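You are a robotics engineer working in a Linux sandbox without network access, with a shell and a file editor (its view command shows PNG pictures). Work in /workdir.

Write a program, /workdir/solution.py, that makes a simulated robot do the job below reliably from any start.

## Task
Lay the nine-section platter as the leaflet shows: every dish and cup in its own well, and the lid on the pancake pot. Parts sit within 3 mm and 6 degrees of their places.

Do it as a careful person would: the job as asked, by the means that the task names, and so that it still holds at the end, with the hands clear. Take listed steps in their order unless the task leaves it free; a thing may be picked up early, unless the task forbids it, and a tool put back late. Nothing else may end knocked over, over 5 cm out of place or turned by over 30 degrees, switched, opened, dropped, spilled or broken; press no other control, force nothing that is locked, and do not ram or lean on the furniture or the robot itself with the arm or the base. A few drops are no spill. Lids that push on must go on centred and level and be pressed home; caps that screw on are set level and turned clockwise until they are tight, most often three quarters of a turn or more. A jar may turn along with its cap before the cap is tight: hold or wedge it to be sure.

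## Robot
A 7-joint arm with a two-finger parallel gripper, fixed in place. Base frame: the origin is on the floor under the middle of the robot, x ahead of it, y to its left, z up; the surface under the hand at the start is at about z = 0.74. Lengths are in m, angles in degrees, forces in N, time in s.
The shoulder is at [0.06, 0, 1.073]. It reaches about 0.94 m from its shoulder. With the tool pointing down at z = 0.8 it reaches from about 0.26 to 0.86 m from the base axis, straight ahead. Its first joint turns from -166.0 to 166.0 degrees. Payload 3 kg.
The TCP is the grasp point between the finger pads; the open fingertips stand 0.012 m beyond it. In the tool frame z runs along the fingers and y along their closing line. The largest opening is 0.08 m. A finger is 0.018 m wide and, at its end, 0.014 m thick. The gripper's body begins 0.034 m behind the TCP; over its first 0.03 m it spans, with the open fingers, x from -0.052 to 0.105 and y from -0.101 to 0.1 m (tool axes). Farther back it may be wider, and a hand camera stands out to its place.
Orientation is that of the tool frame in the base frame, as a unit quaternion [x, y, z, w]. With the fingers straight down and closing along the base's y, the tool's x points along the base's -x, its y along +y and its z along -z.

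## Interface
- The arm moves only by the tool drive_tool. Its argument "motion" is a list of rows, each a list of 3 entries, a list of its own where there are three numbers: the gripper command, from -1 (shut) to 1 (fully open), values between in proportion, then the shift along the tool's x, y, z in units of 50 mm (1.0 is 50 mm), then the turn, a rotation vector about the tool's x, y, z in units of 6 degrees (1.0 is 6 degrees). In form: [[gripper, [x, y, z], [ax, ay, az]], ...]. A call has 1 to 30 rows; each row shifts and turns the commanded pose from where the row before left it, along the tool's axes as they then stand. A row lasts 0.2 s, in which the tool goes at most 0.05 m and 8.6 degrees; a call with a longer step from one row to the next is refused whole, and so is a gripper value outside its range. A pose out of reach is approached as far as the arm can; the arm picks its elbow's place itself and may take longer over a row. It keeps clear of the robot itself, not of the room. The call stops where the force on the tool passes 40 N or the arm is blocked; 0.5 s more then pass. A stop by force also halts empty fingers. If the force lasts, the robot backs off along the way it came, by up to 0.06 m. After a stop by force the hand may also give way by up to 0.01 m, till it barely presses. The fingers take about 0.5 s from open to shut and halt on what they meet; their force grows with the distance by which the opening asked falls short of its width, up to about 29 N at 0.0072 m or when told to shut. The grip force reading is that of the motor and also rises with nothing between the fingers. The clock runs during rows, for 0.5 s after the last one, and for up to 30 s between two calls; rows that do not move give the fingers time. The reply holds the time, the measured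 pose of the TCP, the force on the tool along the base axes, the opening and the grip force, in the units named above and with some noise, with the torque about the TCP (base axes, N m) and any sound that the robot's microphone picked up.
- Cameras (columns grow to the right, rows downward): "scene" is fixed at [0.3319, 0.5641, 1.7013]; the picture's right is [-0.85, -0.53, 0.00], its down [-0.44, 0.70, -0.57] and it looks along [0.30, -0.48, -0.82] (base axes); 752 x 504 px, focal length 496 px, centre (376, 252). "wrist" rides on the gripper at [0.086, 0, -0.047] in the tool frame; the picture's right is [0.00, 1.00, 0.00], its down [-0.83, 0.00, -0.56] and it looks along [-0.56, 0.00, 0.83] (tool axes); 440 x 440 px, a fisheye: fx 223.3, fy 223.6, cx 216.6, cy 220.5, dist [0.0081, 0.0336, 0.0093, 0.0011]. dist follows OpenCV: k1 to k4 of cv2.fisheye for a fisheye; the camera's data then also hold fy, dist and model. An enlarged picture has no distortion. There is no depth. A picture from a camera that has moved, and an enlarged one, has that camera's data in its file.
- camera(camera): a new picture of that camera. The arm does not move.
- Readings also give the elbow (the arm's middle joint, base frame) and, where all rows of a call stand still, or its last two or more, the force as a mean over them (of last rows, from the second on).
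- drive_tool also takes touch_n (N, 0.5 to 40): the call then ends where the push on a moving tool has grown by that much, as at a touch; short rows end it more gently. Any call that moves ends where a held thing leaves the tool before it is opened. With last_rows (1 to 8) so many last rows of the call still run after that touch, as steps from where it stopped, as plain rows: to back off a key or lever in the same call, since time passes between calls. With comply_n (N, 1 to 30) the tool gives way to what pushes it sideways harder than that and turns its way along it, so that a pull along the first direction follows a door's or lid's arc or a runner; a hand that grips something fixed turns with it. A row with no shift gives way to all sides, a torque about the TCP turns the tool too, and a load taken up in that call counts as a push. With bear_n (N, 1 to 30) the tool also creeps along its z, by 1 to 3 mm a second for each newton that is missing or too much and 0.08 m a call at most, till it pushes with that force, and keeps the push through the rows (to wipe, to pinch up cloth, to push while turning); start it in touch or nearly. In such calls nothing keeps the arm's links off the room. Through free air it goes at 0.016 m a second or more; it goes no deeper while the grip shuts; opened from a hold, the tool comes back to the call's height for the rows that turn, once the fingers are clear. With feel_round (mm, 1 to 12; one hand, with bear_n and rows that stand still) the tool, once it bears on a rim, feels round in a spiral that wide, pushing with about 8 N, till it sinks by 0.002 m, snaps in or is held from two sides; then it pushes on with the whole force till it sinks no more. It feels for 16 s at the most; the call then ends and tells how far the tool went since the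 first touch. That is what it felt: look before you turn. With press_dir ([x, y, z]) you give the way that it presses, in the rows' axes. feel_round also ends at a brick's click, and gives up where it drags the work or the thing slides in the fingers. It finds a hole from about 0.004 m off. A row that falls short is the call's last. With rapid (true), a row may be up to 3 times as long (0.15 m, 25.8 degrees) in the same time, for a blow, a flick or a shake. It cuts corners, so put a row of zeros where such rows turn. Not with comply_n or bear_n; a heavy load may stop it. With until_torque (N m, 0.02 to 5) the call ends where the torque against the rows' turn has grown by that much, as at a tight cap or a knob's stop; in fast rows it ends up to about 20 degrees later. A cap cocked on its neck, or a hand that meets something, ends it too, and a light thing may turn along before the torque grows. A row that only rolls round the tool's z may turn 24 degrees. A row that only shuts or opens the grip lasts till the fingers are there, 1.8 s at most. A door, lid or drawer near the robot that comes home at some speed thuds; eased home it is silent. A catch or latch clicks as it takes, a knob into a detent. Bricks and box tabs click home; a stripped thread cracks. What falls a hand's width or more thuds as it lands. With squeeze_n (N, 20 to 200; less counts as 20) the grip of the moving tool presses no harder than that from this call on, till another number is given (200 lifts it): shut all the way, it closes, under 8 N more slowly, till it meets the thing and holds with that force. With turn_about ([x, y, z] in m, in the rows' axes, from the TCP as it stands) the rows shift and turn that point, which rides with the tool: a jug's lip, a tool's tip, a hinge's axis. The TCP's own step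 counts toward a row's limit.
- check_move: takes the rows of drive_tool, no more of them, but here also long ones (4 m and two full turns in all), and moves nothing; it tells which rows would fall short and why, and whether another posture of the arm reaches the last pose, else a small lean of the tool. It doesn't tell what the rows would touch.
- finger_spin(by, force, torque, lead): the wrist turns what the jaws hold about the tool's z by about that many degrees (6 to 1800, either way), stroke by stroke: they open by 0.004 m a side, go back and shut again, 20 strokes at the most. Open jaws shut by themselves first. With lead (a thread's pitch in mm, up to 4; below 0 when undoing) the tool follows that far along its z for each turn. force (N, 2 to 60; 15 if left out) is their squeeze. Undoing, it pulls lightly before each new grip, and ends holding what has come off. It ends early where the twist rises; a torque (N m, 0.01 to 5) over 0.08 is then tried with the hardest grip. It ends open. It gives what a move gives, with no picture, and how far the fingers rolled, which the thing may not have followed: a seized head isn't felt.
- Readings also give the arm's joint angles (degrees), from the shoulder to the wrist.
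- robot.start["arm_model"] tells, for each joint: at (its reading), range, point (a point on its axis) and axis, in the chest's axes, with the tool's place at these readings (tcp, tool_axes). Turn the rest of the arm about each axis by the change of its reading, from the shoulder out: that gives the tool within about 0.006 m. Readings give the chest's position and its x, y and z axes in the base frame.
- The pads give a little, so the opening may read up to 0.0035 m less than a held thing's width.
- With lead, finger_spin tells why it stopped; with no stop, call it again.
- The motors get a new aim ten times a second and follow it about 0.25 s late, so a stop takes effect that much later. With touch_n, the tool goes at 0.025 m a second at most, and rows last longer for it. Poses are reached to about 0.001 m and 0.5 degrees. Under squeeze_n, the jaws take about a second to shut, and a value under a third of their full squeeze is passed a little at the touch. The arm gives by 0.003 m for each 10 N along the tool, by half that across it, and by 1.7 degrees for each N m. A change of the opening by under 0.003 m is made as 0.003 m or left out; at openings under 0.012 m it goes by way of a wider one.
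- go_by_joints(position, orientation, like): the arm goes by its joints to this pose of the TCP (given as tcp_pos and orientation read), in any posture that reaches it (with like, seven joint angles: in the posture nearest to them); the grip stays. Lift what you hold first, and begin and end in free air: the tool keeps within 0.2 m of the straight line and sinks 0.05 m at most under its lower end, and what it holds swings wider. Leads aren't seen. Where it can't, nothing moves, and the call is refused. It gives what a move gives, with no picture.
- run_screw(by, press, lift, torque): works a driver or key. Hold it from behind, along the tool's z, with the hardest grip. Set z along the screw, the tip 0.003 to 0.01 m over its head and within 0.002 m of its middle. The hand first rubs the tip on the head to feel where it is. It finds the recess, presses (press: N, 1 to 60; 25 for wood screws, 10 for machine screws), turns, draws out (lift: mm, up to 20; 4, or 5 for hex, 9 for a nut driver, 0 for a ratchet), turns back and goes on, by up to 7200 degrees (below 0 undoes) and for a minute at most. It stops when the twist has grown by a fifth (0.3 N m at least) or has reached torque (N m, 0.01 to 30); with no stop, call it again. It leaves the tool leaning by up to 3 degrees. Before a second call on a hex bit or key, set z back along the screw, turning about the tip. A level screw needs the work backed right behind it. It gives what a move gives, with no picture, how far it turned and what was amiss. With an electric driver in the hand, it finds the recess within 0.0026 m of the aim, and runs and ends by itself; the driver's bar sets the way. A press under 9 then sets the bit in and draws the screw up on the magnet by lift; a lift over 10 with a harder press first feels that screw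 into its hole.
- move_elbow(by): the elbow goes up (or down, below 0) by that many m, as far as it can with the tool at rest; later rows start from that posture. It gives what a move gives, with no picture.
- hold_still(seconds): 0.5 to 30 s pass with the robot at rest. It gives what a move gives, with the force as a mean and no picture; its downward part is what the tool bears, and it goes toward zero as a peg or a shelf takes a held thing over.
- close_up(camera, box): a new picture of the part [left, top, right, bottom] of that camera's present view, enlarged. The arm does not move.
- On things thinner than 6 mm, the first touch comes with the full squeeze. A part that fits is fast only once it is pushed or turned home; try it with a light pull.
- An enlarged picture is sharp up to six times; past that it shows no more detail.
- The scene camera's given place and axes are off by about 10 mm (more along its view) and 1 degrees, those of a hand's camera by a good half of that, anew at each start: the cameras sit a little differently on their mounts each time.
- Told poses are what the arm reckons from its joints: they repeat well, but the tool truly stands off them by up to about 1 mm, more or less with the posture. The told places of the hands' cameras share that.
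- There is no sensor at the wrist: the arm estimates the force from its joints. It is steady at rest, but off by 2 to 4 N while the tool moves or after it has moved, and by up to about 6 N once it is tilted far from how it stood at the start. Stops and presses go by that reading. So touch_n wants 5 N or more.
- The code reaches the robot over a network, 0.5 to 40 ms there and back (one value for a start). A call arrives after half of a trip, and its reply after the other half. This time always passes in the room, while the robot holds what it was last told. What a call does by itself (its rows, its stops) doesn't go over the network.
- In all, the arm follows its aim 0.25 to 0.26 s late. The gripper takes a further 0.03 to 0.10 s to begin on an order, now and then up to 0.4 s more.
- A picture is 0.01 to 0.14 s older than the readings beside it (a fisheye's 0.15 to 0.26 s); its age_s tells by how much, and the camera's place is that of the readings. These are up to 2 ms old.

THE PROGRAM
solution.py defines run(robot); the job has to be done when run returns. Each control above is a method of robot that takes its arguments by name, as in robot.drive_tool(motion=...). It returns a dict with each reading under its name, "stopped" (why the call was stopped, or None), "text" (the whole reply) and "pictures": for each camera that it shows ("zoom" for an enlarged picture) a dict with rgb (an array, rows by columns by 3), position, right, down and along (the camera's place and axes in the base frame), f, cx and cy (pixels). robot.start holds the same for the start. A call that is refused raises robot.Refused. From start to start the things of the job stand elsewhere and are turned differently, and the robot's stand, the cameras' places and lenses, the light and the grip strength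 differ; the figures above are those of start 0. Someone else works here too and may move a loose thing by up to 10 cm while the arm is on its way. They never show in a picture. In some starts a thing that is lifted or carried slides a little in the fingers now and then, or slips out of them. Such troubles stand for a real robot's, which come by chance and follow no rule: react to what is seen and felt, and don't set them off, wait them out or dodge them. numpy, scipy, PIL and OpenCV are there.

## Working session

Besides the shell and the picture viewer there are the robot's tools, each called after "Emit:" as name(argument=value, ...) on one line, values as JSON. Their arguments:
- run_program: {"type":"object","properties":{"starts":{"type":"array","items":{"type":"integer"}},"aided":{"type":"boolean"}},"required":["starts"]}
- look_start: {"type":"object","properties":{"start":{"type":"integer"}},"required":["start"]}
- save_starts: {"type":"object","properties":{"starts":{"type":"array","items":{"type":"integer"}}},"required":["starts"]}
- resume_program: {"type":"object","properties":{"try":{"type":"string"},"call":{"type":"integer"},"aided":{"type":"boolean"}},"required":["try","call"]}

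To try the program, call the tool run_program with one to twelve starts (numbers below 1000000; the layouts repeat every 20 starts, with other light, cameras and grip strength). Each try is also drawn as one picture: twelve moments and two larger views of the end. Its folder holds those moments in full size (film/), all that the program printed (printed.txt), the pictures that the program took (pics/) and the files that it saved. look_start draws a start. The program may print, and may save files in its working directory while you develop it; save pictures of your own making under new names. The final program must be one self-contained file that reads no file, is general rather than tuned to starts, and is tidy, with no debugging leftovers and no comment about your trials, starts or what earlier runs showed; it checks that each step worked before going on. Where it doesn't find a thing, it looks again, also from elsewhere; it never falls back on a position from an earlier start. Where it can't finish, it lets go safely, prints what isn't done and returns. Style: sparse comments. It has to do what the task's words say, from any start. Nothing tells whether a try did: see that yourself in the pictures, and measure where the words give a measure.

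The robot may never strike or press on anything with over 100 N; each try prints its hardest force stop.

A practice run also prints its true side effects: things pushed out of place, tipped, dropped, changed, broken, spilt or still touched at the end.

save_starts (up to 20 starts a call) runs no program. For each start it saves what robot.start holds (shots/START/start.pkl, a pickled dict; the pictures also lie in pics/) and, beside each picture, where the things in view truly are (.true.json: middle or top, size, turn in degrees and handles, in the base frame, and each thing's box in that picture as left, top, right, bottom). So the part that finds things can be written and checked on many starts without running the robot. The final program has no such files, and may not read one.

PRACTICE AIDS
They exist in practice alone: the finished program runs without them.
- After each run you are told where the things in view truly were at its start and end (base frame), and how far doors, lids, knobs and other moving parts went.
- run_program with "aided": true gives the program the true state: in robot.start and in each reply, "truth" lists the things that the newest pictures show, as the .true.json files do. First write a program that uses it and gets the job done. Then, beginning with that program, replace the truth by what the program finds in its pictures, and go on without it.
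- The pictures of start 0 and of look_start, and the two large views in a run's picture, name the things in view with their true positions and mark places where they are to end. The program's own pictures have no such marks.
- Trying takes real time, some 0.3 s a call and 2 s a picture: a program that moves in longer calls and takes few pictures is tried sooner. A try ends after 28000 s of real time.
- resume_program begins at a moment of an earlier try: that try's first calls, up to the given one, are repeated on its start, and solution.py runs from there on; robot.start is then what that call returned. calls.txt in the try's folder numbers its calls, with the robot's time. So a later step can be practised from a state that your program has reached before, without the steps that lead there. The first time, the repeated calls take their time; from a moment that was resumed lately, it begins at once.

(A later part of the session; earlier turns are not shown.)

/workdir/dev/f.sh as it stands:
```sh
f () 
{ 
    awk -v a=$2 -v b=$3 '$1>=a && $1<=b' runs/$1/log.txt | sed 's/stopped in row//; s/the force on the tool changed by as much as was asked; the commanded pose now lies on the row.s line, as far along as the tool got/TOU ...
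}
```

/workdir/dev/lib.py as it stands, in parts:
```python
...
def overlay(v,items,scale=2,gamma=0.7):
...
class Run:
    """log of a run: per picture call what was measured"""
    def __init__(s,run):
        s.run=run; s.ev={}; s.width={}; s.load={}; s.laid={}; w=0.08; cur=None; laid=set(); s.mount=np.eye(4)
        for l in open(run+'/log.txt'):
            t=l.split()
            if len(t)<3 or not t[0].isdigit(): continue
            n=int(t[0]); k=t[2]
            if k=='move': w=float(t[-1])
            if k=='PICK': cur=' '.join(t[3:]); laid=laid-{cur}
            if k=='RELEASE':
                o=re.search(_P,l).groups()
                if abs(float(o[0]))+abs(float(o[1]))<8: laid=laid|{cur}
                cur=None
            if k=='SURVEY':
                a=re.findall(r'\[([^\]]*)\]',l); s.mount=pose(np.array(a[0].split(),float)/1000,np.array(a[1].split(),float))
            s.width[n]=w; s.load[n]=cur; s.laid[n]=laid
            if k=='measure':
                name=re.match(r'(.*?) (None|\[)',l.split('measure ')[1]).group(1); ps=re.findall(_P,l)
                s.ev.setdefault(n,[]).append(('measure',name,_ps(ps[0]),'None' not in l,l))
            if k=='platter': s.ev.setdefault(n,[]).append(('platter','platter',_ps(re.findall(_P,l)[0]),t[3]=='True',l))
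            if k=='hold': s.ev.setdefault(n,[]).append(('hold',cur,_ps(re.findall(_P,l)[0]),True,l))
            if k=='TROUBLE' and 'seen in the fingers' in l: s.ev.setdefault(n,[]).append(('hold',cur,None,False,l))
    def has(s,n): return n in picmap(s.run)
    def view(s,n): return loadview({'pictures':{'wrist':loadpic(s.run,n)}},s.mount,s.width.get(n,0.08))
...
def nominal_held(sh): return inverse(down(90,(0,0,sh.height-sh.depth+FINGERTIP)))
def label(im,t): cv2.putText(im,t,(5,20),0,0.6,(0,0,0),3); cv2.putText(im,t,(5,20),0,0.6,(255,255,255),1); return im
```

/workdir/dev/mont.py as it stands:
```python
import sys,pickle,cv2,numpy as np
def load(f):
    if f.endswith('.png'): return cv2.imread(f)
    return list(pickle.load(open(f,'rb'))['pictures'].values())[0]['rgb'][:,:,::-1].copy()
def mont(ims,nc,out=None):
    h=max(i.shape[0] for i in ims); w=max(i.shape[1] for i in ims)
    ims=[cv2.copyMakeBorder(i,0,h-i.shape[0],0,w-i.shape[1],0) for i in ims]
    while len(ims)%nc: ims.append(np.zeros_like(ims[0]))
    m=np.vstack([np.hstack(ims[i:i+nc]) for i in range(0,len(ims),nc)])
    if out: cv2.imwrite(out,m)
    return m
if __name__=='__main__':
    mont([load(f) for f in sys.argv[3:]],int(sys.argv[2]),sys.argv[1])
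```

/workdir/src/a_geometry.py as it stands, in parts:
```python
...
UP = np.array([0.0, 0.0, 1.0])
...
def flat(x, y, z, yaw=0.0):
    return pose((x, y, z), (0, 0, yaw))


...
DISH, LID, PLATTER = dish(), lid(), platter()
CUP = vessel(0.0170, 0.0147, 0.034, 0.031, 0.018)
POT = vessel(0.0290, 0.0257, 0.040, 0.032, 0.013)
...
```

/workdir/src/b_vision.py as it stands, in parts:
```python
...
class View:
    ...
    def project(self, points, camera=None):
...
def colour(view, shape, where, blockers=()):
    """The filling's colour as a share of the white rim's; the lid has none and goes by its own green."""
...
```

Emit:
run_program(starts=[26,28,29,31,32,33,34,35])

```text
start 26: the program ran to its end; ended at 527 s after 289 calls; force stops 0; side effects: none; picture: runs/015_start26/film.png
truly, at the start (base frame, m): lacquer platter middle [0.577, 0.049, 0.751], turned -174.0 degrees; carrot dish middle [0.643, -0.326, 0.759], turned -90.0 degrees; cucumber dish middle [0.763, 0.472, 0.759], turned -90.0 degrees; beef dish middle [0.735, -0.327, 0.759], turned -90.0 degrees; egg yolk dish middle [0.671, 0.471, 0.759], turned 90.0 degrees; cabbage dish middle [0.735, -0.217, 0.759], turned 90.0 degrees; shrimp dish middle [0.764, 0.362, 0.759], turned 90.0 degrees; mushroom dish middle [0.643, -0.216, 0.759], turned -90.0 degrees; pepper dish middle [0.672, 0.361, 0.759], turned -90.0 degrees; mustard cup middle [0.538, -0.191, 0.761], turned 0.0 degrees; chilli paste cup middle [0.566, 0.496, 0.761], turned 0.0 degrees; pesto cup middle [0.567, 0.336, 0.761], turned 0.0 degrees; bean paste cup middle [0.538, -0.351, 0.761], turned 0.0 degrees; pancake pot middle [0.538, -0.271, 0.764], turned 0.0 degrees; pancake pot lid middle [0.566, 0.416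, 0.759], turned 0.0 degrees; cream topping tray middle [0.661, 0.416, 0.747], turned -90.0 degrees
truly, at the end (base frame, m): lacquer platter middle [0.577, 0.049, 0.751], turned -174.0 degrees; carrot dish middle [0.651, 0.056, 0.765], turned -84.0 degrees; cucumber dish middle [0.623, 0.106, 0.765], turned -39.0 degrees; beef dish middle [0.57, 0.124, 0.765], turned 6.0 degrees; egg yolk dish middle [0.519, 0.095, 0.765], turned 51.0 degrees; cabbage dish middle [0.503, 0.041, 0.765], turned 95.0 degrees; shrimp dish middle [0.529, -0.009, 0.765], turned 141.0 degrees; mushroom dish middle [0.584, -0.026, 0.765], turned -174.0 degrees; pepper dish middle [0.634, 0.001, 0.765], turned -129.0 degrees; mustard cup middle [0.684, -0.04, 0.767], turned -99.0 degrees; chilli paste cup middle [0.665, 0.157, 0.767], turned -53.0 degrees; pesto cup middle [0.469, 0.137, 0.767], turned -159.0 degrees; bean paste cup middle [0.487, -0.059, 0.767], turned 23.0 degrees; pancake pot middle [0.576, 0.049, 0.77], turned 65.0 degrees; pancake pot lid middle [0.577, 0.049, 0.798], turned -39.0 degrees; cream topping tray middle [0.662, 0.417, 0.747], turned -89.0 degrees
bean paste cup: the fingers did not close on it
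The platter is laid.
calls 289 t 527.4

start 28: the program ran to its end; ended at 847 s after 370 calls; force stops 0; side effects: none; picture: runs/015_start28/film.png
truly, at the start (base frame, m): lacquer platter middle [0.588, 0.007, 0.751], turned 99.0 degrees; carrot dish middle [0.634, -0.429, 0.759], turned -93.0 degrees; cucumber dish middle [0.767, 0.385, 0.759], turned -84.0 degrees; beef dish middle [0.725, -0.434, 0.759], turned -93.0 degrees; egg yolk dish middle [0.675, 0.376, 0.759], turned 96.0 degrees; cabbage dish middle [0.732, -0.324, 0.759], turned 87.0 degrees; shrimp dish middle [0.777, 0.276, 0.759], turned 96.0 degrees; mushroom dish middle [0.64, -0.319, 0.759], turned -93.0 degrees; pepper dish middle [0.686, 0.267, 0.759], turned -84.0 degrees; mustard cup middle [0.537, -0.288, 0.761], turned -3.0 degrees; chilli paste cup middle [0.568, 0.391, 0.761], turned 6.0 degrees; pesto cup middle [0.584, 0.231, 0.761], turned 6.0 degrees; bean paste cup middle [0.527, -0.447, 0.761], turned -3.0 degrees; pancake pot middle [0.532, -0.367, 0.764], turned -3.0 degrees; pancake pot lid middle [0.576, 0.311, 0.759], turned 6.0 degrees; grey topping tray middle [0.627, -0.373, 0.747], turned -93.0 degrees
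truly, at the end (base frame, m): lacquer platter middle [0.588, 0.007, 0.751], turned 99.0 degrees; carrot dish middle [0.663, 0.019, 0.765], turned -81.0 degrees; cucumber dish middle [0.632, 0.067, 0.765], turned -35.0 degrees; beef dish middle [0.577, 0.08, 0.765], turned 9.0 degrees; egg yolk dish middle [0.528, 0.051, 0.765], turned 54.0 degrees; cabbage dish middle [0.514, -0.005, 0.765], turned 99.0 degrees; shrimp dish middle [0.544, -0.053, 0.765], turned 144.0 degrees; mushroom dish middle [0.599, -0.067, 0.765], turned -171.0 degrees; pepper dish middle [0.649, -0.037, 0.765], turned -126.0 degrees; mustard cup middle [0.701, -0.075, 0.767], turned -100.0 degrees; chilli paste cup middle [0.67, 0.12, 0.767], turned -46.0 degrees; pesto cup middle [0.475, 0.09, 0.767], turned -137.0 degrees; bean paste cup middle [0.505, -0.106, 0.767], turned -40.0 degrees; pancake pot middle [0.588, 0.006, 0.77], turned 155.0 degrees; pancake pot lid middle [0.588, 0.006, 0.798], turned -32.0 degrees; grey topping tray middle [0.627, -0.374, 0.747], turned -94.0 degrees
lid: it is not seen in the fingers
The platter is laid.
calls 370 t 846.9

start 29: the program ran to its end; ended at 510 s after 278 calls; force stops 0; side effects: none; picture: runs/015_start29/film.png
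truly, at the start (base frame, m): lacquer platter middle [0.613, 0.095, 0.751], turned -22.0 degrees; carrot dish middle [0.652, -0.28, 0.759], turned -93.0 degrees; cucumber dish middle [0.727, 0.521, 0.759], turned -89.0 degrees; beef dish middle [0.744, -0.285, 0.759], turned -93.0 degrees; egg yolk dish middle [0.636, 0.519, 0.759], turned 91.0 degrees; cabbage dish middle [0.749, -0.175, 0.759], turned 87.0 degrees; shrimp dish middle [0.729, 0.411, 0.759], turned 91.0 degrees; mushroom dish middle [0.657, -0.17, 0.759], turned -93.0 degrees; pepper dish middle [0.637, 0.409, 0.759], turned -89.0 degrees; mustard cup middle [0.553, -0.141, 0.761], turned -3.0 degrees; chilli paste cup middle [0.53, 0.543, 0.761], turned 1.0 degrees; pesto cup middle [0.533, 0.383, 0.761], turned 1.0 degrees; bean paste cup middle [0.546, -0.3, 0.761], turned -3.0 degrees; pancake pot middle [0.549, -0.221, 0.764], turned -3.0 degrees; pancake pot lid middle [0.531, 0.463, 0.759], turned 1.0 degrees; grey topping tray middle [0.644, -0.225, 0.747], turned -93.0 degrees
truly, at the end (base frame, m): lacquer platter middle [0.613, 0.095, 0.751], turned -22.0 degrees; carrot dish middle [0.681, 0.068, 0.765], turned -112.0 degrees; cucumber dish middle [0.681, 0.125, 0.765], turned -67.0 degrees; beef dish middle [0.641, 0.165, 0.765], turned -22.0 degrees; egg yolk dish middle [0.584, 0.163, 0.765], turned 23.0 degrees; cabbage dish middle [0.544, 0.123, 0.765], turned 68.0 degrees; shrimp dish middle [0.544, 0.066, 0.765], turned 113.0 degrees; mushroom dish middle [0.584, 0.025, 0.765], turned 159.0 degrees; pepper dish middle [0.642, 0.027, 0.765], turned -157.0 degrees; mustard cup middle [0.668, -0.032, 0.767], turned -9.0 degrees; chilli paste cup middle [0.74, 0.151, 0.767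], turned -95.0 degrees; pesto cup middle [0.558, 0.223, 0.767], turned -125.0 degrees; bean paste cup middle [0.484, 0.04, 0.767], turned -98.0 degrees; pancake pot middle [0.613, 0.096, 0.77], turned 67.0 degrees; pancake pot lid middle [0.613, 0.095, 0.798], turned -34.0 degrees; grey topping tray middle [0.644, -0.225, 0.747], turned -93.0 degrees
The platter is laid.
calls 278 t 510.1

start 31: the program ran to its end; ended at 558 s after 301 calls; force stops 0; side effects: none; picture: runs/015_start31/film.png
truly, at the start (base frame, m): lacquer platter middle [0.65, 0.042, 0.751], turned 179.0 degrees; carrot dish middle [0.703, -0.331, 0.759], turned -90.0 degrees; cucumber dish middle [0.786, 0.449, 0.759], turned -94.0 degrees; beef dish middle [0.795, -0.331, 0.759], turned -90.0 degrees; egg yolk dish middle [0.695, 0.456, 0.759], turned 86.0 degrees; cabbage dish middle [0.795, -0.221, 0.759], turned 90.0 degrees; shrimp dish middle [0.778, 0.34, 0.759], turned 86.0 degrees; mushroom dish middle [0.703, -0.221, 0.759], turned -90.0 degrees; pepper dish middle [0.686, 0.346, 0.759], turned -94.0 degrees; mustard cup middle [0.598, -0.196, 0.761], turned 0.0 degrees; chilli paste cup middle [0.592, 0.489, 0.761], turned -4.0 degrees; pesto cup middle [0.58, 0.329, 0.761], turned -4.0 degrees; bean paste cup middle [0.598, -0.356, 0.761], turned 0.0 degrees; pancake pot middle [0.598, -0.276, 0.764], turned 0.0 degrees; pancake pot lid middle [0.586, 0.409, 0.759], turned -4.0 degrees; cream topping tray middle [0.68, 0.402, 0.747], turned -94.0 degrees
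truly, at the end (base frame, m): lacquer platter middle [0.65, 0.042, 0.751], turned 179.0 degrees; carrot dish middle [0.725, 0.041, 0.765], turned -91.0 degrees; cucumber dish middle [0.703, 0.094, 0.765], turned -46.0 degrees; beef dish middle [0.65, 0.116, 0.765], turned -1.0 degrees; egg yolk dish middle [0.599, 0.095, 0.765], turned 44.0 degrees; cabbage dish middle [0.576, 0.043, 0.765], turned 88.0 degrees; shrimp dish middle [0.596, -0.011, 0.765], turned 134.0 degrees; mushroom dish middle [0.648, -0.033, 0.765], turned 179.0 degrees; pepper dish middle [0.702, -0.012, 0.765], turned -136.0 degrees; mustard cup middle [0.747, -0.058, 0.767], turned 29.0 degrees; chilli paste cup middle [0.749, 0.139, 0.767], turned -80.0 degrees; pesto cup middle [0.553, 0.142, 0.767], turned -170.0 degrees; bean paste cup middle [0.549, -0.055, 0.767], turned -30.0 degrees; pancake pot middle [0.65, 0.041, 0.77], turned -151.0 degrees; pancake pot lid middle [0.65, 0.041, 0.798], turned -50.0 degrees; cream topping tray middle [0.681, 0.403, 0.747], turned -94.0 degrees
The platter is laid.
calls 301 t 557.9

start 32: the program ran to its end; ended at 588 s after 319 calls; force stops 0; side effects: none; picture: runs/015_start32/film.png
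truly, at the start (base frame, m): lacquer platter middle [0.608, 0.075, 0.751], turned -70.0 degrees; carrot dish middle [0.648, -0.329, 0.759], turned -88.0 degrees; cucumber dish middle [0.735, 0.461, 0.759], turned -90.0 degrees; beef dish middle [0.74, -0.327, 0.759], turned -88.0 degrees; egg yolk dish middle [0.643, 0.461, 0.759], turned 90.0 degrees; cabbage dish middle [0.736, -0.217, 0.759], turned 92.0 degrees; shrimp dish middle [0.735, 0.351, 0.759], turned 90.0 degrees; mushroom dish middle [0.644, -0.22, 0.759], turned -88.0 degrees; pepper dish middle [0.643, 0.351, 0.759], turned -90.0 degrees; mustard cup middle [0.539, -0.198, 0.761], turned 2.0 degrees; chilli paste cup middle [0.538, 0.486, 0.761], turned 0.0 degrees; pesto cup middle [0.538, 0.326, 0.761], turned 0.0 degrees; bean paste cup middle [0.543, -0.357, 0.761], turned 2.0 degrees; pancake pot middle [0.541, -0.278, 0.764], turned 2.0 degrees; pancake pot lid middle [0.538, 0.406, 0.759], turned 0.0 degrees; grey topping tray middle [0.636, -0.275, 0.747], turned -88.0 degrees
truly, at the end (base frame, m): lacquer platter middle [0.608, 0.075, 0.751], turned -70.0 degrees; carrot dish middle [0.678, 0.102, 0.765], turned -70.0 degrees; cucumber dish middle [0.639, 0.143, 0.765], turned -24.0 degrees; beef dish middle [0.582, 0.145, 0.765], turned 21.0 degrees; egg yolk dish middle [0.54, 0.108, 0.765], turned 65.0 degrees; cabbage dish middle [0.538, 0.05, 0.765], turned 109.0 degrees; shrimp dish middle [0.576, 0.007, 0.765], turned 155.0 degrees; mushroom dish middle [0.633, 0.006, 0.765], turned -160.0 degrees; pepper dish middle [0.676, 0.044, 0.765], turned -115.0 degrees; mustard cup middle [0.734, 0.016, 0.767], turned -68.0 degrees; chilli paste cup middle [0.667, 0.201, 0.767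], turned -40.0 degrees; pesto cup middle [0.482, 0.135, 0.767], turned -145.0 degrees; bean paste cup middle [0.548, -0.051, 0.767], turned -23.0 degrees; pancake pot middle [0.609, 0.076, 0.77], turned 111.0 degrees; pancake pot lid middle [0.609, 0.076, 0.798], turned -25.0 degrees; grey topping tray middle [0.636, -0.275, 0.747], turned -88.0 degrees
lid: it is not seen in the fingers
lid: it is not seen in the fingers
The platter is laid.
calls 319 t 588.0

start 33: the program ran to its end; ended at 593 s after 296 calls; force stops 0; side effects: none; picture: runs/015_start33/film.png
truly, at the start (base frame, m): lacquer platter middle [0.593, 0.129, 0.751], turned 148.0 degrees; carrot dish middle [0.653, -0.281, 0.759], turned -90.0 degrees; cucumber dish middle [0.757, 0.526, 0.759], turned -88.0 degrees; beef dish middle [0.745, -0.281, 0.759], turned -90.0 degrees; egg yolk dish middle [0.665, 0.522, 0.759], turned 92.0 degrees; cabbage dish middle [0.745, -0.171, 0.759], turned 90.0 degrees; shrimp dish middle [0.762, 0.416, 0.759], turned 92.0 degrees; mushroom dish middle [0.653, -0.171, 0.759], turned -90.0 degrees; pepper dish middle [0.67, 0.412, 0.759], turned -88.0 degrees; mustard cup middle [0.548, -0.146, 0.761], turned 0.0 degrees; chilli paste cup middle [0.559, 0.543, 0.761], turned 2.0 degrees; pesto cup middle [0.566, 0.383, 0.761], turned 2.0 degrees; bean paste cup middle [0.548, -0.306, 0.761], turned 0.0 degrees; pancake pot middle [0.548, -0.226, 0.764], turned 0.0 degrees; pancake pot lid middle [0.563, 0.463, 0.759], turned 2.0 degrees
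truly, at the end (base frame, m): lacquer platter middle [0.593, 0.129, 0.751], turned 148.0 degrees; carrot dish middle [0.657, 0.09, 0.765], turned -122.0 degrees; cucumber dish middle [0.665, 0.146, 0.765], turned -77.0 degrees; beef dish middle [0.632, 0.191, 0.765], turned -32.0 degrees; egg yolk dish middle [0.576, 0.201, 0.765], turned 13.0 degrees; cabbage dish middle [0.529, 0.169, 0.765], turned 58.0 degrees; shrimp dish middle [0.52, 0.112, 0.765], turned 103.0 degrees; mushroom dish middle [0.553, 0.065, 0.765], turned 148.0 degrees; pepper dish middle [0.61, 0.056, 0.765], turned -167.0 degrees; mustard cup middle [0.625, -0.007, 0.767], turned -17.0 degrees; chilli paste cup middle [0.728, 0.161, 0.767], turned -89.0 degrees; pesto cup middle [0.561, 0.264, 0.767], turned -134.0 degrees; bean paste cup middle [0.456, 0.097, 0.767], turned -91.0 degrees; pancake pot middle [0.593, 0.129, 0.77], turned 163.0 degrees; pancake pot lid middle [0.594, 0.13, 0.798], turned -28.0 degrees
Not done: the chilli paste cup is not in its place
calls 296 t 593.2

start 34: the program ran to its end; ended at 514 s after 280 calls; force stops 0; side effects: none; picture: runs/015_start34/film.png
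truly, at the start (base frame, m): lacquer platter middle [0.552, 0.043, 0.751], turned 23.0 degrees; carrot dish middle [0.653, -0.331, 0.759], turned -90.0 degrees; cucumber dish middle [0.759, 0.45, 0.759], turned -95.0 degrees; beef dish middle [0.745, -0.331, 0.759], turned -90.0 degrees; egg yolk dish middle [0.668, 0.458, 0.759], turned 85.0 degrees; cabbage dish middle [0.745, -0.221, 0.759], turned 90.0 degrees; shrimp dish middle [0.75, 0.341, 0.759], turned 85.0 degrees; mushroom dish middle [0.653, -0.221, 0.759], turned -90.0 degrees; pepper dish middle [0.658, 0.348, 0.759], turned -95.0 degrees; mustard cup middle [0.548, -0.196, 0.761], turned 0.0 degrees; chilli paste cup middle [0.565, 0.492, 0.761], turned -5.0 degrees; pesto cup middle [0.552, 0.332, 0.761], turned -5.0 degrees; bean paste cup middle [0.548, -0.356, 0.761], turned 0.0 degrees; pancake pot middle [0.548, -0.276, 0.764], turned 0.0 degrees; pancake pot lid middle [0.558, 0.412, 0.759], turned -5.0 degrees; grey topping tray middle [0.643, -0.276, 0.747], turned -90.0 degrees
truly, at the end (base frame, m): lacquer platter middle [0.552, 0.043, 0.751], turned 23.0 degrees; carrot dish middle [0.622, 0.072, 0.765], turned -68.0 degrees; cucumber dish middle [0.58, 0.112, 0.765], turned -22.0 degrees; beef dish middle [0.524, 0.112, 0.765], turned 22.0 degrees; egg yolk dish middle [0.484, 0.071, 0.765], turned 67.0 degrees; cabbage dish middle [0.483, 0.013, 0.765], turned 112.0 degrees; shrimp dish middle [0.524, -0.026, 0.765], turned 158.0 degrees; mushroom dish middle [0.581, -0.027, 0.765], turned -157.0 degrees; pepper dish middle [0.621, 0.015, 0.765], turned -112.0 degrees; mustard cup middle [0.681, -0.01, 0.767], turned -82.0 degrees; chilli paste cup middle [0.604, 0.172,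 0.767], turned -42.0 degrees; pesto cup middle [0.423, 0.096, 0.767], turned -147.0 degrees; bean paste cup middle [0.498, -0.086, 0.767], turned -36.0 degrees; pancake pot middle [0.552, 0.043, 0.77], turned -23.0 degrees; pancake pot lid middle [0.552, 0.043, 0.798], turned -43.0 degrees; grey topping tray middle [0.643, -0.276, 0.747], turned -90.0 degrees
The platter is laid.
calls 280 t 514.1

start 35: the program ran to its end; ended at 567 s after 301 calls; force stops 0; side effects: none; picture: runs/015_start35/film.png
truly, at the start (base frame, m): lacquer platter middle [0.609, -0.025, 0.751], turned 31.0 degrees; carrot dish middle [0.703, -0.431, 0.759], turned -90.0 degrees; cucumber dish middle [0.791, 0.363, 0.759], turned -90.0 degrees; beef dish middle [0.795, -0.431, 0.759], turned -90.0 degrees; egg yolk dish middle [0.699, 0.363, 0.759], turned 90.0 degrees; cabbage dish middle [0.795, -0.321, 0.759], turned 90.0 degrees; shrimp dish middle [0.791, 0.253, 0.759], turned 90.0 degrees; mushroom dish middle [0.703, -0.321, 0.759], turned -90.0 degrees; pepper dish middle [0.699, 0.253, 0.759], turned -90.0 degrees; mustard cup middle [0.598, -0.296, 0.761], turned 0.0 degrees; chilli paste cup middle [0.594, 0.387, 0.761], turned 0.0 degrees; pesto cup middle [0.594, 0.227, 0.761], turned 0.0 degrees; bean paste cup middle [0.598, -0.456, 0.761], turned 0.0 degrees; pancake pot middle [0.598, -0.376, 0.764], turned 0.0 degrees; pancake pot lid middle [0.594, 0.307, 0.759], turned 0.0 degrees; grey topping tray middle [0.693, -0.376, 0.747], turned -90.0 degrees
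truly, at the end (base frame, m): lacquer platter middle [0.609, -0.025, 0.751], turned 31.0 degrees; carrot dish middle [0.673, 0.015, 0.765], turned -59.0 degrees; cucumber dish middle [0.626, 0.048, 0.765], turned -13.0 degrees; beef dish middle [0.57, 0.039, 0.765], turned 31.0 degrees; egg yolk dish middle [0.536, -0.008, 0.765], turned 76.0 degrees; cabbage dish middle [0.544, -0.064, 0.765], turned 121.0 degrees; shrimp dish middle [0.591, -0.097, 0.765], turned 166.0 degrees; mushroom dish middle [0.647, -0.089, 0.765], turned -148.0 degrees; pepper dish middle [0.681, -0.042, 0.765], turned -103.0 degrees; mustard cup middle [0.744, -0.058, 0.767], turned -73.0 degrees; chilli paste cup middle [0.641, 0.11, 0.767], turned -28.0 degrees; pesto cup middle [0.473, 0.008, 0.767], turned -134.0 degrees; bean paste cup middle [0.575, -0.161, 0.767], turned -28.0 degrees; pancake pot middle [0.609, -0.024, 0.77], turned -14.0 degrees; pancake pot lid middle [0.609, -0.024, 0.798], turned -29.0 degrees; grey topping tray middle [0.693, -0.378, 0.747], turned -90.0 degrees
The platter is laid.
calls 301 t 567.1
```

```bash
cd /workdir; ls runs/015_start26; . dev/f.sh; for r in 26 28 32 33; do echo == $r; grep -nE "TROUBLE|ASKEW|ODD|SEARCH|SET_DOWN|UNWIND|SHORT|MAKE|INSPECT|PULL|FIND" runs/015_start$r/log.txt | cut -d: -f2- | cut -c1-150; done
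```

```text
calls.txt
film
film.png
log.txt
pics
printed.txt
solution.py
== 26
  0    0.0 FIND_PLATTER
 14   31.3 PULL_TRAY tray
168  321.4 TROUBLE the fingers did not close on it
275  500.6 INSPECT
== 28
  0    0.0 FIND_PLATTER
 14   32.4 PULL_TRAY tray
 77  155.2 PULL_TRAY tray
243  437.9 SEARCH pancake pot
255  469.1 ASKEW pancake pot False [531.5 297.2 744.0] y-0.4 t0.0    cpu 26
261  512.1 ASKEW pancake pot False [531.5 297.2 744.0] y-0.4 t0.0    cpu 28
267  556.4 ASKEW pancake pot False [531.5 297.2 744.0] y-0.4 t0.0    cpu 26
287  624.3 SEARCH lid
293  637.5 ASKEW lid False None    cpu 9
299  660.9 ASKEW lid False None    cpu 9
305  686.0 ASKEW lid False None    cpu 10
311  710.7 ASKEW lid False None    cpu 10
322  744.8 TROUBLE it is not seen in the fingers
322  744.8 SET_DOWN
326  757.4 SEARCH lid
345  792.3 INSPECT
== 32
  0    0.0 FIND_PLATTER
 14   32.7 PULL_TRAY tray
262  469.9 TROUBLE it is not seen in the fingers
262  469.9 SET_DOWN
266  483.1 SEARCH lid
282  512.2 TROUBLE it is not seen in the fingers
282  512.2 SET_DOWN
286  525.0 SEARCH lid
305  559.0 INSPECT
== 33
  0    0.0 FIND_PLATTER
 14   33.0 PULL_TRAY tray
266  534.5 INSPECT
268  537.7 SEARCH chilli paste cup
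274  549.4 INSPECT
276  551.7 SEARCH chilli paste cup
282  563.2 INSPECT
```

```bash
cd /workdir; . dev/f.sh; echo == 26; f 015_start26 160 176 170; echo == 28; f 015_start28 0 14 150| grep -v move;  f 015_start28 236 246 150; f 015_start28 267 276 150|grep -v move;  f 015_start28 312 334 170 | grep -v move; echo == 33;  f 015_start33 266 274 150 | grep -E "chilli|platter|INSP"
```

```text
== 26
161  310.5  move True [582.4 -25.9 852.6] psi 6 tw -9 sl 0 err [ 0.4  0.6 -0.7]  q17,18,-18,133,11,31,-17 w 0.0648
162  310.5   platter True [575.2 48.9 740.0] y5.9 t0.1 n141 a0.90 
162  310.5   measure mushroom dish [582.8 -25.5 750.0] y-83.7 t0.0 was [582.6 -25.6 750.3] y-84.1 t0.0 a1.00 c0.02 
162  310.5 LAY bean paste cup
163  314.3  move True [ 537.8 -350.3  847. ] psi -75 tw 39 sl 0 err [0.2 0.1 0.5]  q-1,32,-36,117,29,40,20 w 0.0519
164  314.3   measure bean paste cup [537.6 -349.3 744.0] y0.0 t0.0 was [537.8 -350.3 744.0] y0.0 t0.0 a0.98 c0.02 
164  314.3   measure pancake pot [537.4 -269.5 743.9] y0.0 t0.0 was [538.5 -271.2 744.0] y0.0 t0.0 a0.99 c0.01 
164  314.3 PICK bean paste cup plain cost 1.3 w 34.0 open 52.0 pitch -0 slant 0 room 13.7 mid [ 537.6 -349.3  761. ] t0 
165  316.2  move True [ 537.6 -349.3  827. ] psi -75 tw 39 sl 0 err [0.3 0.4 0.7]  q-2,34,-34,117,31,38,18 w 0.0519
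166  319.4  move True [ 537.6 -349.3  772. ] psi -75 tw 39 sl 0 err [ 0.  -0.  -0.1] {'touch_n': 6.0} q-6,41,-29,115,35,33,16 w 0.0519
168  321.4 TROUBLE the fingers did not close on it
168  321.4 LET_GO
170  325.2  move True [ 537.6 -349.2  880. ] psi -75 tw 39 sl 0 err [ 0.1 -0.7  0.1]  q0,28,-37,117,25,43,22 w 0.0258
170  325.2 LAY bean paste cup
171  328.1  move True [ 537.6 -349.3  847. ] psi -120 tw 84 sl 0 err [ 0.5 -0.4  0.2]  q6,36,-43,116,36,42,60 w 0.0519
172  328.1   measure bean paste cup None was [537.6 -349.3 744.0] y0.0 t0.0 a0.00 c0.59 
172  328.1   measure bean paste cup [597.1 -341.7 744.0] y0.0 t0.0 was [597.6 -341.8 744.0] y0.0 t0.0 a0.99 c0.04 
172  328.1   measure pancake pot [537.5 -269.9 744.0] y0.0 t0.0 was [537.4 -269.5 743.9] y0.0 t0.0 a0.99 c0.01 
173  330.3  move True [ 597.1 -341.7  847. ] psi -120 tw 88 sl 0 err [ 0.1 -0.   0.4]  q5,41,-41,106,36,47,65 w 0.0519
174  330.3   measure bean paste cup [597.2 -342.0 744.0] y-0.0 t0.0 was [597.1 -341.7 744.0] y0.0 t0.0 a0.98 c0.04 
174  330.3   measure pancake pot [537.6 -270.1 744.0] y0.0 t0.0 was [537.5 -269.9 744.0] y0.0 t0.0 a0.99 c0.02 
174  330.3 PICK bean paste cup plain cost 1.9 w 34.0 open 52.0 pitch -0 slant 0 room 12.9 mid [ 597.2 -342.   761. ] t0 
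175  332.2  move True [ 597.2 -342.   827. ] psi -120 tw 88 sl 0 err [ 0.8 -0.3  0.4]  q4,43,-39,105,38,45,64 w 0.0519
176  335.4  move True [ 597.2 -342.   772. ] psi -120 tw 88 sl 0 err [-0.2 -0.1 -0.2] {'touch_n': 6.0} q0,49,-35,103,41,41,62 w 0.0519
== 28
  0    0.0 FIND_PLATTER
 12   22.6   measure tray [669.0 319.8 740.0] y5.3 t0.0 was [668.0 319.7 740.0] y6.0 t0.0 a0.98  
 12   22.6   measure pepper dish [684.2 265.7 744.0] y5.3 t0.0 was [684.5 265.7 744.0] y5.0 t0.0 a0.99 c0.02 
 12   22.6   measure egg yolk dish [674.2 374.6 744.0] y-174.8 t0.0 was [674.0 375.2 744.0] y-175.0 t0.0 a0.99 c0.05 
 12   22.6   measure cucumber dish [765.3 382.9 744.0] y5.3 t0.0 was [764.0 382.7 744.0] y5.0 t0.0 a0.97 c0.04 
 12   22.6   measure shrimp dish [775.3 274.3 744.0] y-174.8 t0.0 was [774.5 274.7 744.0] y-175.0 t0.0 a0.98 c0.03 
 12   22.6   measure pesto cup [582.3 231.3 744.0] y0.0 t0.0 was [582.5 231.2 744.0] y0.0 t0.0 a0.99 c0.05 
 12   22.6   measure chilli paste cup [567.6 390.0 744.0] y0.0 t0.0 was [567.5 390.2 744.0] y0.0 t0.0 a0.97 c0.09 
 12   22.6   measure pancake pot [577.4 303.7 744.0] y0.0 t0.0 was [578.0 303.2 744.0] y0.0 t0.0 a0.92 c0.34 
 14   32.4   measure tray [625.8 -372.3 740.0] y176.1 t0.0 was [626.0 -373.3 740.0] y175.5 t0.0 a1.00  
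 14   32.4   measure mushroom dish [639.5 -317.9 744.0] y-3.9 t0.0 was [639.5 -317.8 744.0] y-5.0 t0.0 a0.98 c0.02 
 14   32.4   measure carrot dish [632.1 -427.0 744.0] y-4.2 t0.0 was [632.0 -427.3 744.0] y-5.0 t0.0 a0.99 c0.12 
 14   32.4   measure cabbage dish [731.3 -324.1 744.0] y176.0 t0.0 was [731.0 -323.8 744.0] y175.0 t0.0 a0.97 c0.09 
 14   32.4   measure beef dish [723.9 -433.2 744.0] y-4.0 t0.0 was [723.5 -433.3 744.0] y-5.0 t0.0 a0.98 c0.10 
 14   32.4   measure mustard cup [536.9 -285.9 744.0] y-0.0 t0.0 was [537.5 -286.3 744.0] y0.0 t0.0 a0.99 c0.03 
 14   32.4   measure bean paste cup [525.4 -445.7 744.0] y0.0 t0.0 was [525.5 -445.3 744.0] y0.0 t0.0 a0.92 c0.02 
 14   32.4 SURVEY mount [2.9 0.3 7. ] [0.13 0.34 0.16] [587.0 7.5 740.0] y8.6 t0.1 ['lid'] 2
 14   32.4 LAY cucumber dish
 14   32.4 PULL_TRAY tray
236  426.7  move True [699.5 -73.7 825.3] psi -36 tw 30 sl 0 err [-0.1 -0.1  0.2]  q-7,36,0,106,-1,39,30 w 0.0333
237  428.9  move True [699.4 -73.7 794.5] psi -36 tw 30 sl 0 err [ 0.7 -0.3  0.2] {'touch_n': 6.0} q-7,40,0,105,-1,36,30 w 0.0333
238  428.9   hold [-1.2  0.1 28.7] lean [ 0.  -0.1] yaw 0.1 a0.87 w 0.0333 [701.1 -74.8 766.0] y-126.3 t0.2 
238  428.9   platter True [587.6 8.6 739.2] y8.6 t0.3 n52 a0.65 
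239  433.0  move True [699.1 -73.7 794.6] psi -36 tw 30 sl 0 err [-0.3  0.2 -0. ]  q-7,39,0,105,0,35,31 w 0.0333
240  434.6    stop: touch | F [0.4, -1.6, 3.4] w 0.0336 | 
240  434.6  move False [699.2 -73.8 773.6] psi -36 tw 30 sl 0 err [ 0.4 -0.1  4.7] {'touch_n': 6.0} q-7,41,0,104,0,34,30 w 0.0336
240  434.6 RELEASE mustard cup off [0.4 0.2 -0.3] y-89.9 t0.2 open 0.044
242  437.9  move True [698.8 -73.5 853.2] psi -37 tw 30 sl 0 err [ 0.3 -0.4 -0. ]  q-7,33,0,106,0,41,30 w 0.0435
243  437.9   platter True [587.4 8.5 739.6] y8.6 t0.1 n73 a0.99 
243  437.9   measure mustard cup [699.5 -74.2 749.8] y-126.3 t0.0 was [700.6 -74.6 749.9] y-126.3 t0.0 a0.99 c0.11 
243  437.9 LAY pancake pot
243  437.9 SEARCH pancake pot
244  442.4  move True [543.7 344.6 880. ] psi 76 tw -40 sl 0 err [ 0.  -0.2  0.5]  q9,26,27,117,-18,41,-28 w 0.0795
245  442.4   platter False [587.4 8.5 739.6] y8.6 t0.1 n0 a0.00 
246  449.2  move True [497.5 333.8 880. ] psi -47 tw 84 sl 0 err [-0.7  0.3  0.2]  q29,17,8,127,-4,36,87 w 0.0795
267  556.4   platter True [587.2 6.5 738.6] y8.6 t0.1 n134 a0.98 
267  556.4 ASKEW pancake pot False [531.5 297.2 744.0] y-0.4 t0.0    cpu 26
269  587.7   platter True [589.1 10.4 739.9] y8.7 t0.1 n94 a0.85 
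269  587.7   measure pancake pot [498.6 -363.8 744.0] y0.0 t0.0 was [499.0 -363.5 744.0] y0.0 t0.0 a1.00 c0.03 
271  590.4   measure pancake pot [499.2 -365.5 744.0] y0.0 t0.0 was [498.6 -363.8 744.0] y0.0 t0.0 a1.00 c0.03 
271  590.4 PICK pancake pot plain cost 0.0 w 58.0 open 76.0 pitch -0 slant 0 room 18.0 mid [ 499.2 -365.5  764. ] t0 
276  598.9   hold [ 0.3 -0.3 39.3] lean [ 0.  -0.1] yaw -0.0 a0.75 w 0.0579 [499.3 -365.6 796.4] y30.0 t0.2 
276  598.9 PUT pancake pot
313  727.7   platter False [588.7 7.2 739.3] y8.6 t0.1 n0 a0.00 
313  727.7   measure lid [524.2 306.8 744.0] y0.0 t0.0 was [524.5 305.8 744.0] y0.0 t0.0 a0.99 c0.03 
315  730.2   measure lid [525.0 306.0 744.0] y0.0 t0.0 was [524.2 306.8 744.0] y0.0 t0.0 a0.97 c0.19 
315  730.2 PICK lid plain cost 0.0 w 17.5 open 35.5 pitch -0 slant 0 room 23.5 mid [525.  306.  759.5] t0 
320  738.5   hold [ 0.5 -0.5 29. ] lean [-0.  0.] yaw 0.0 a0.84 w 0.0171 [525.2 305.5 801.0] y15.1 t0.2 
320  738.5 PUT lid
322  744.8 TROUBLE it is not seen in the fingers
322  744.8 LET_GO
322  744.8 SET_DOWN
324  754.1    stop: touch | F [-0.9, -0.7, 1.4] w 0.0171 | 
324  754.1 RELEASE lid off [-32.5 -271.1 -39.6] y171.3 t0.3 open 0.0291
326  757.4 LAY lid
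326  757.4 SEARCH lid
328  762.1   platter True [585.6 6.2 740.5] y8.9 t0.1 n28 a0.44 
328  762.1   measure lid [579.7 280.3 744.0] y0.0 t0.0 was [581.5 281.0 744.0] y0.0 t0.0 a0.99 c0.18 
330  764.1   measure lid [580.2 280.1 744.0] y0.0 t0.0 was [579.7 280.3 744.0] y0.0 t0.0 a0.97 c0.06 
330  764.1 PICK lid plain cost 0.0 w 17.5 open 35.5 pitch -0 slant 0 room 40.3 mid [580.2 280.1 759.5] t0 
== 33
266  534.5   platter True [592.3 127.9 739.7] y-31.4 t0.1 n144 a1.00 
266  534.5 INSPECT
268  537.7   platter True [592.2 128.2 739.1] y-31.4 t0.2 n164 a1.00 
268  537.7   measure chilli paste cup None was [727.0 161.0 749.2] y-76.3 t0.1 a0.57 c0.12 
268  537.7 LAY chilli paste cup
268  537.7 SEARCH chilli paste cup
270  543.2   platter True [592.7 127.2 739.9] y-31.4 t0.2 n112 a0.79 
272  547.4   platter True [592.4 127.8 739.3] y-31.5 t0.2 n100 a0.93 
272  547.4   measure chilli paste cup [727.7 160.8 749.4] y0.0 t0.0 was [731.5 158.0 744.0] y0.0 t0.0 a0.95 c0.05 
274  549.4   platter True [592.3 127.4 739.6] y-31.2 t0.2 n78 a0.90 
274  549.4   measure chilli paste cup [727.3 160.6 750.0] y-0.0 t0.0 was [727.7 160.8 749.4] y0.0 t0.0 a0.99 c0.04 
274  549.4 INSPECT
```

```bash
cd /workdir; cat > dev/t30.py <<'EOF'
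from t21 import *
def crop(v,items,c,s=3,h=200):
    im=overlay(v,items,scale=s,gamma=1); u=(v.project(c)*s).astype(int)
    im=cv2.copyMakeBorder(im,h,h,h,h,0); return im[u[1]:u[1]+2*h,u[0]:u[0]+2*h].copy()
if __name__=='__main__':
    ims=[]
    R=Run('runs/015_start28'); v=R.view(12); w=flat(.5774,.3037,.744); ims.append(crop(v,[(POT.edges,w)],w[:3,3]+.03*UP,5)); print(colour(v,POT,w))
    R3=Run('runs/015_start33'); v=R3.view(268); w=flat(.727,.161,.7492); ims.append(crop(v,[(CUP.edges,w)],w[:3,3]+.03*UP,5))
    h=nominal_held(LID)
    for R,n in ((R,320),(R,322),(Run('runs/015_start32'),260),(Run('runs/015_start32'),262),(Run('runs/015_start32'),280),(Run('runs/015_start32'),282)):
        v=R.view(n); w=v.tool@h; ims.append(label(crop(v,[(LID.held_edges,w)],w[:3,3]+.01*UP,2),str(n)))
    cv2.imwrite('dev/o.png',np.vstack([np.hstack(ims[:4]),np.hstack(ims[4:])]))
EOF
python3 dev/t30.py; . dev/f.sh; f 015_start32 258 304 150 | grep -E "hold|TROU|PUT"; cat runs/01[45]*/log.txt | grep -E "measure .* c[0-9]" | grep -v None | sed -E 's/.*measure ([a-z ]+) \[.* c([0-9.]+).*/\1 \2/' | awk '{v=$NF; $NF=""; n[$0]++; if(v>m[$0])m[$0]=v; if(v>0.2)k[$0]++} END{for(i in n) print i,n[i],m[i],k[i]}'
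```

```text
[0.68 0.38 0.39]
260  465.3   hold [ 4.5 -0.5 36.6] lean [9.1 0. ] yaw -0.0 a0.65 w 0.017 [607.9 75.3 789.6] y-25.3 t9.0 
262  469.9 TROUBLE it is not seen in the fingers
275  495.6   hold [ 1.2 -0.2 29.2] lean [0.  0.1] yaw -0.0 a0.85 w 0.0172 [599.0 380.2 801.6] y-45.0 t0.4 
275  495.6 PUT lid
277  502.4   hold [ 0.4  0.4 28. ] lean [ 7.9 -0. ] yaw -0.1 a0.66 w 0.0172 [608.1 77.1 802.7] y-70.4 t8.0 
280  507.8   hold [ 0.2 -0.1 35.3] lean [16.6  0.1] yaw -0.0 a0.62 w 0.0172 [606.8 76.2 791.3] y-70.4 t9.1 
282  512.2 TROUBLE it is not seen in the fingers
295  539.5   hold [-0.3 -0.1 28.6] lean [-0. -0.] yaw -0.0 a0.70 w 0.017 [599.3 379.6 802.8] y-149.8 t0.0 
295  539.5 PUT lid
297  546.0   hold [ 0.2 -0.2 28. ] lean [-0.   0.1] yaw -0.0 a0.67 w 0.017 [608.5 76.4 802.9] y-175.0 t0.3 
300  550.6   hold [ 0.6 -0.1 28.2] lean [-0.   0.1] yaw 0.0 a0.72 w 0.017 [608.2 77.6 799.2] y-175.1 t0.3 
lid  113 0.39 8
beef dish  62 0.16 
carrot dish  44 0.14 
cabbage dish  62 0.13 
cucumber dish  64 0.12 
pepper dish  84 0.18 
shrimp dish  74 0.16 
egg yolk dish  74 0.14 
chilli paste cup  78 0.32 8
mustard cup  73 0.22 1
pancake pot  90 0.37 3
pesto cup  78 0.15 
bean paste cup  68 0.13 
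mushroom dish  72 0.10 
```

View /workdir/dev/o.png

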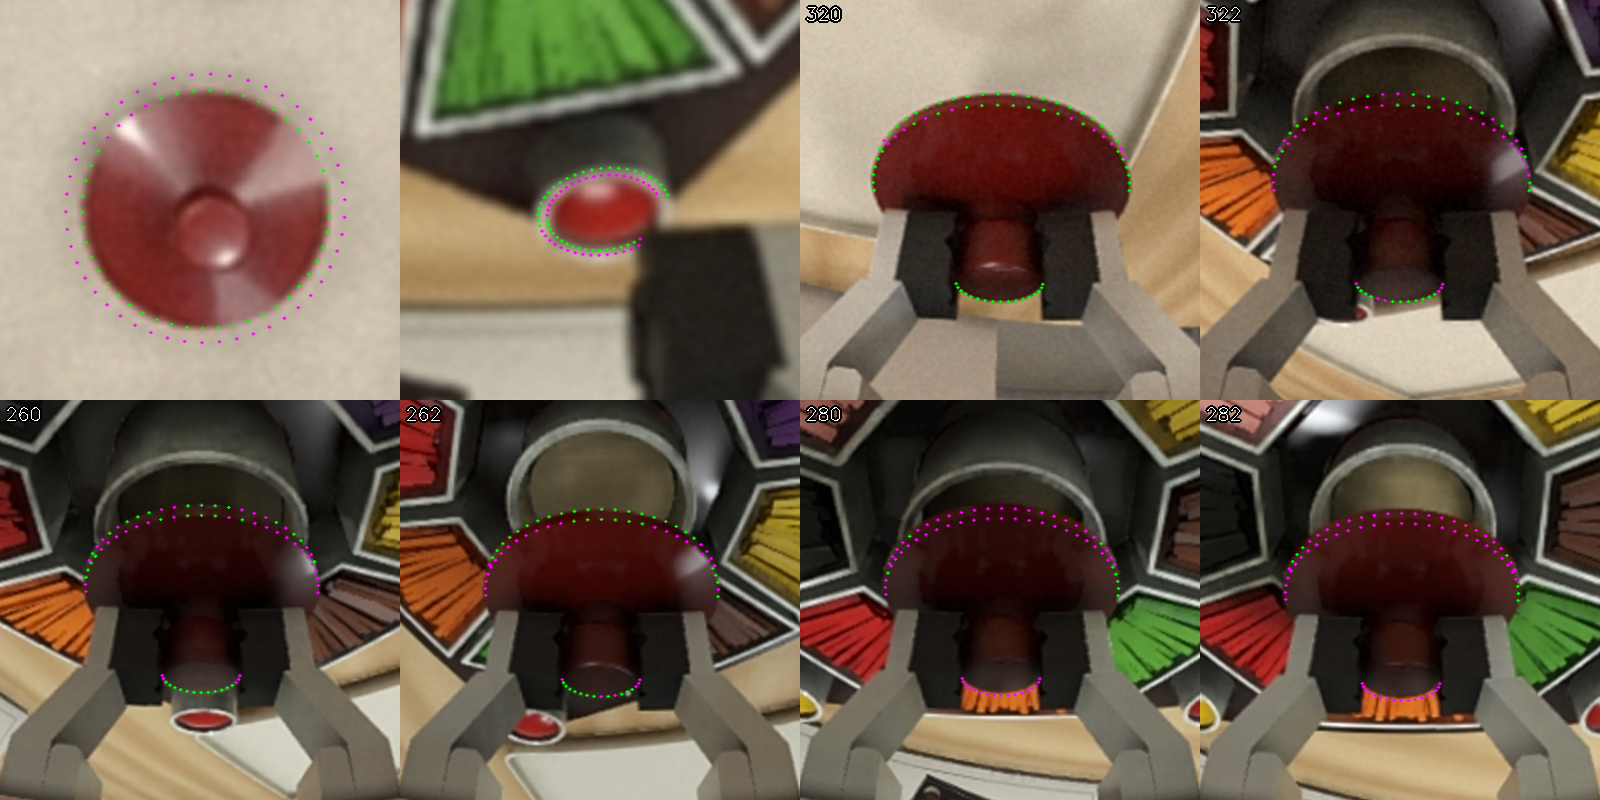

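```bash
cd /workdir; sed -i "s/if k=='PICK': cur=' '.join(t\[3:\]);/if k=='PICK': cur=re.split(' plain| ODD',' '.join(t[3:]))[0];/" dev/lib.py; cat > dev/t31.py <<'EOF'
from t30 import *
def holds(name):
    out=[]
    for r in sorted(glob.glob('runs/009*')+glob.glob('runs/01[0245]*')):
        R=Run(r)
        for n,evs in R.ev.items():
            for e in evs:
                if e[0]=='hold' and e[1]==name and R.has(n): out.append((r[5:].replace('_start','s'),n,R.view(n),e[4]))
    return out
if __name__=='__main__':
    H=holds('lid'); print(len(H)); h=nominal_held(LID); ims=[]
    for r,n,v,l in H[:48]:
        im=(255*(v.rgb[:,:,::-1]/255)**0.55).astype(np.uint8); u=v.project((v.tool@h)[:3,3]+.012*UP).astype(int)
        ims.append(label(cv2.resize(im[u[1]-65:u[1]+65,u[0]-80:u[0]+80],None,fx=1.25,fy=1.25,interpolation=cv2.INTER_CUBIC),'%s %d'%(r[1:],n)))
    ims+=[ims[0]*0]*(-len(ims)%8)
    cv2.imwrite('dev/o.png',np.vstack([np.hstack(ims[i:i+8]) for i in range(0,len(ims),8)]))
EOF
python3 dev/t31.py
```

```text
67
```

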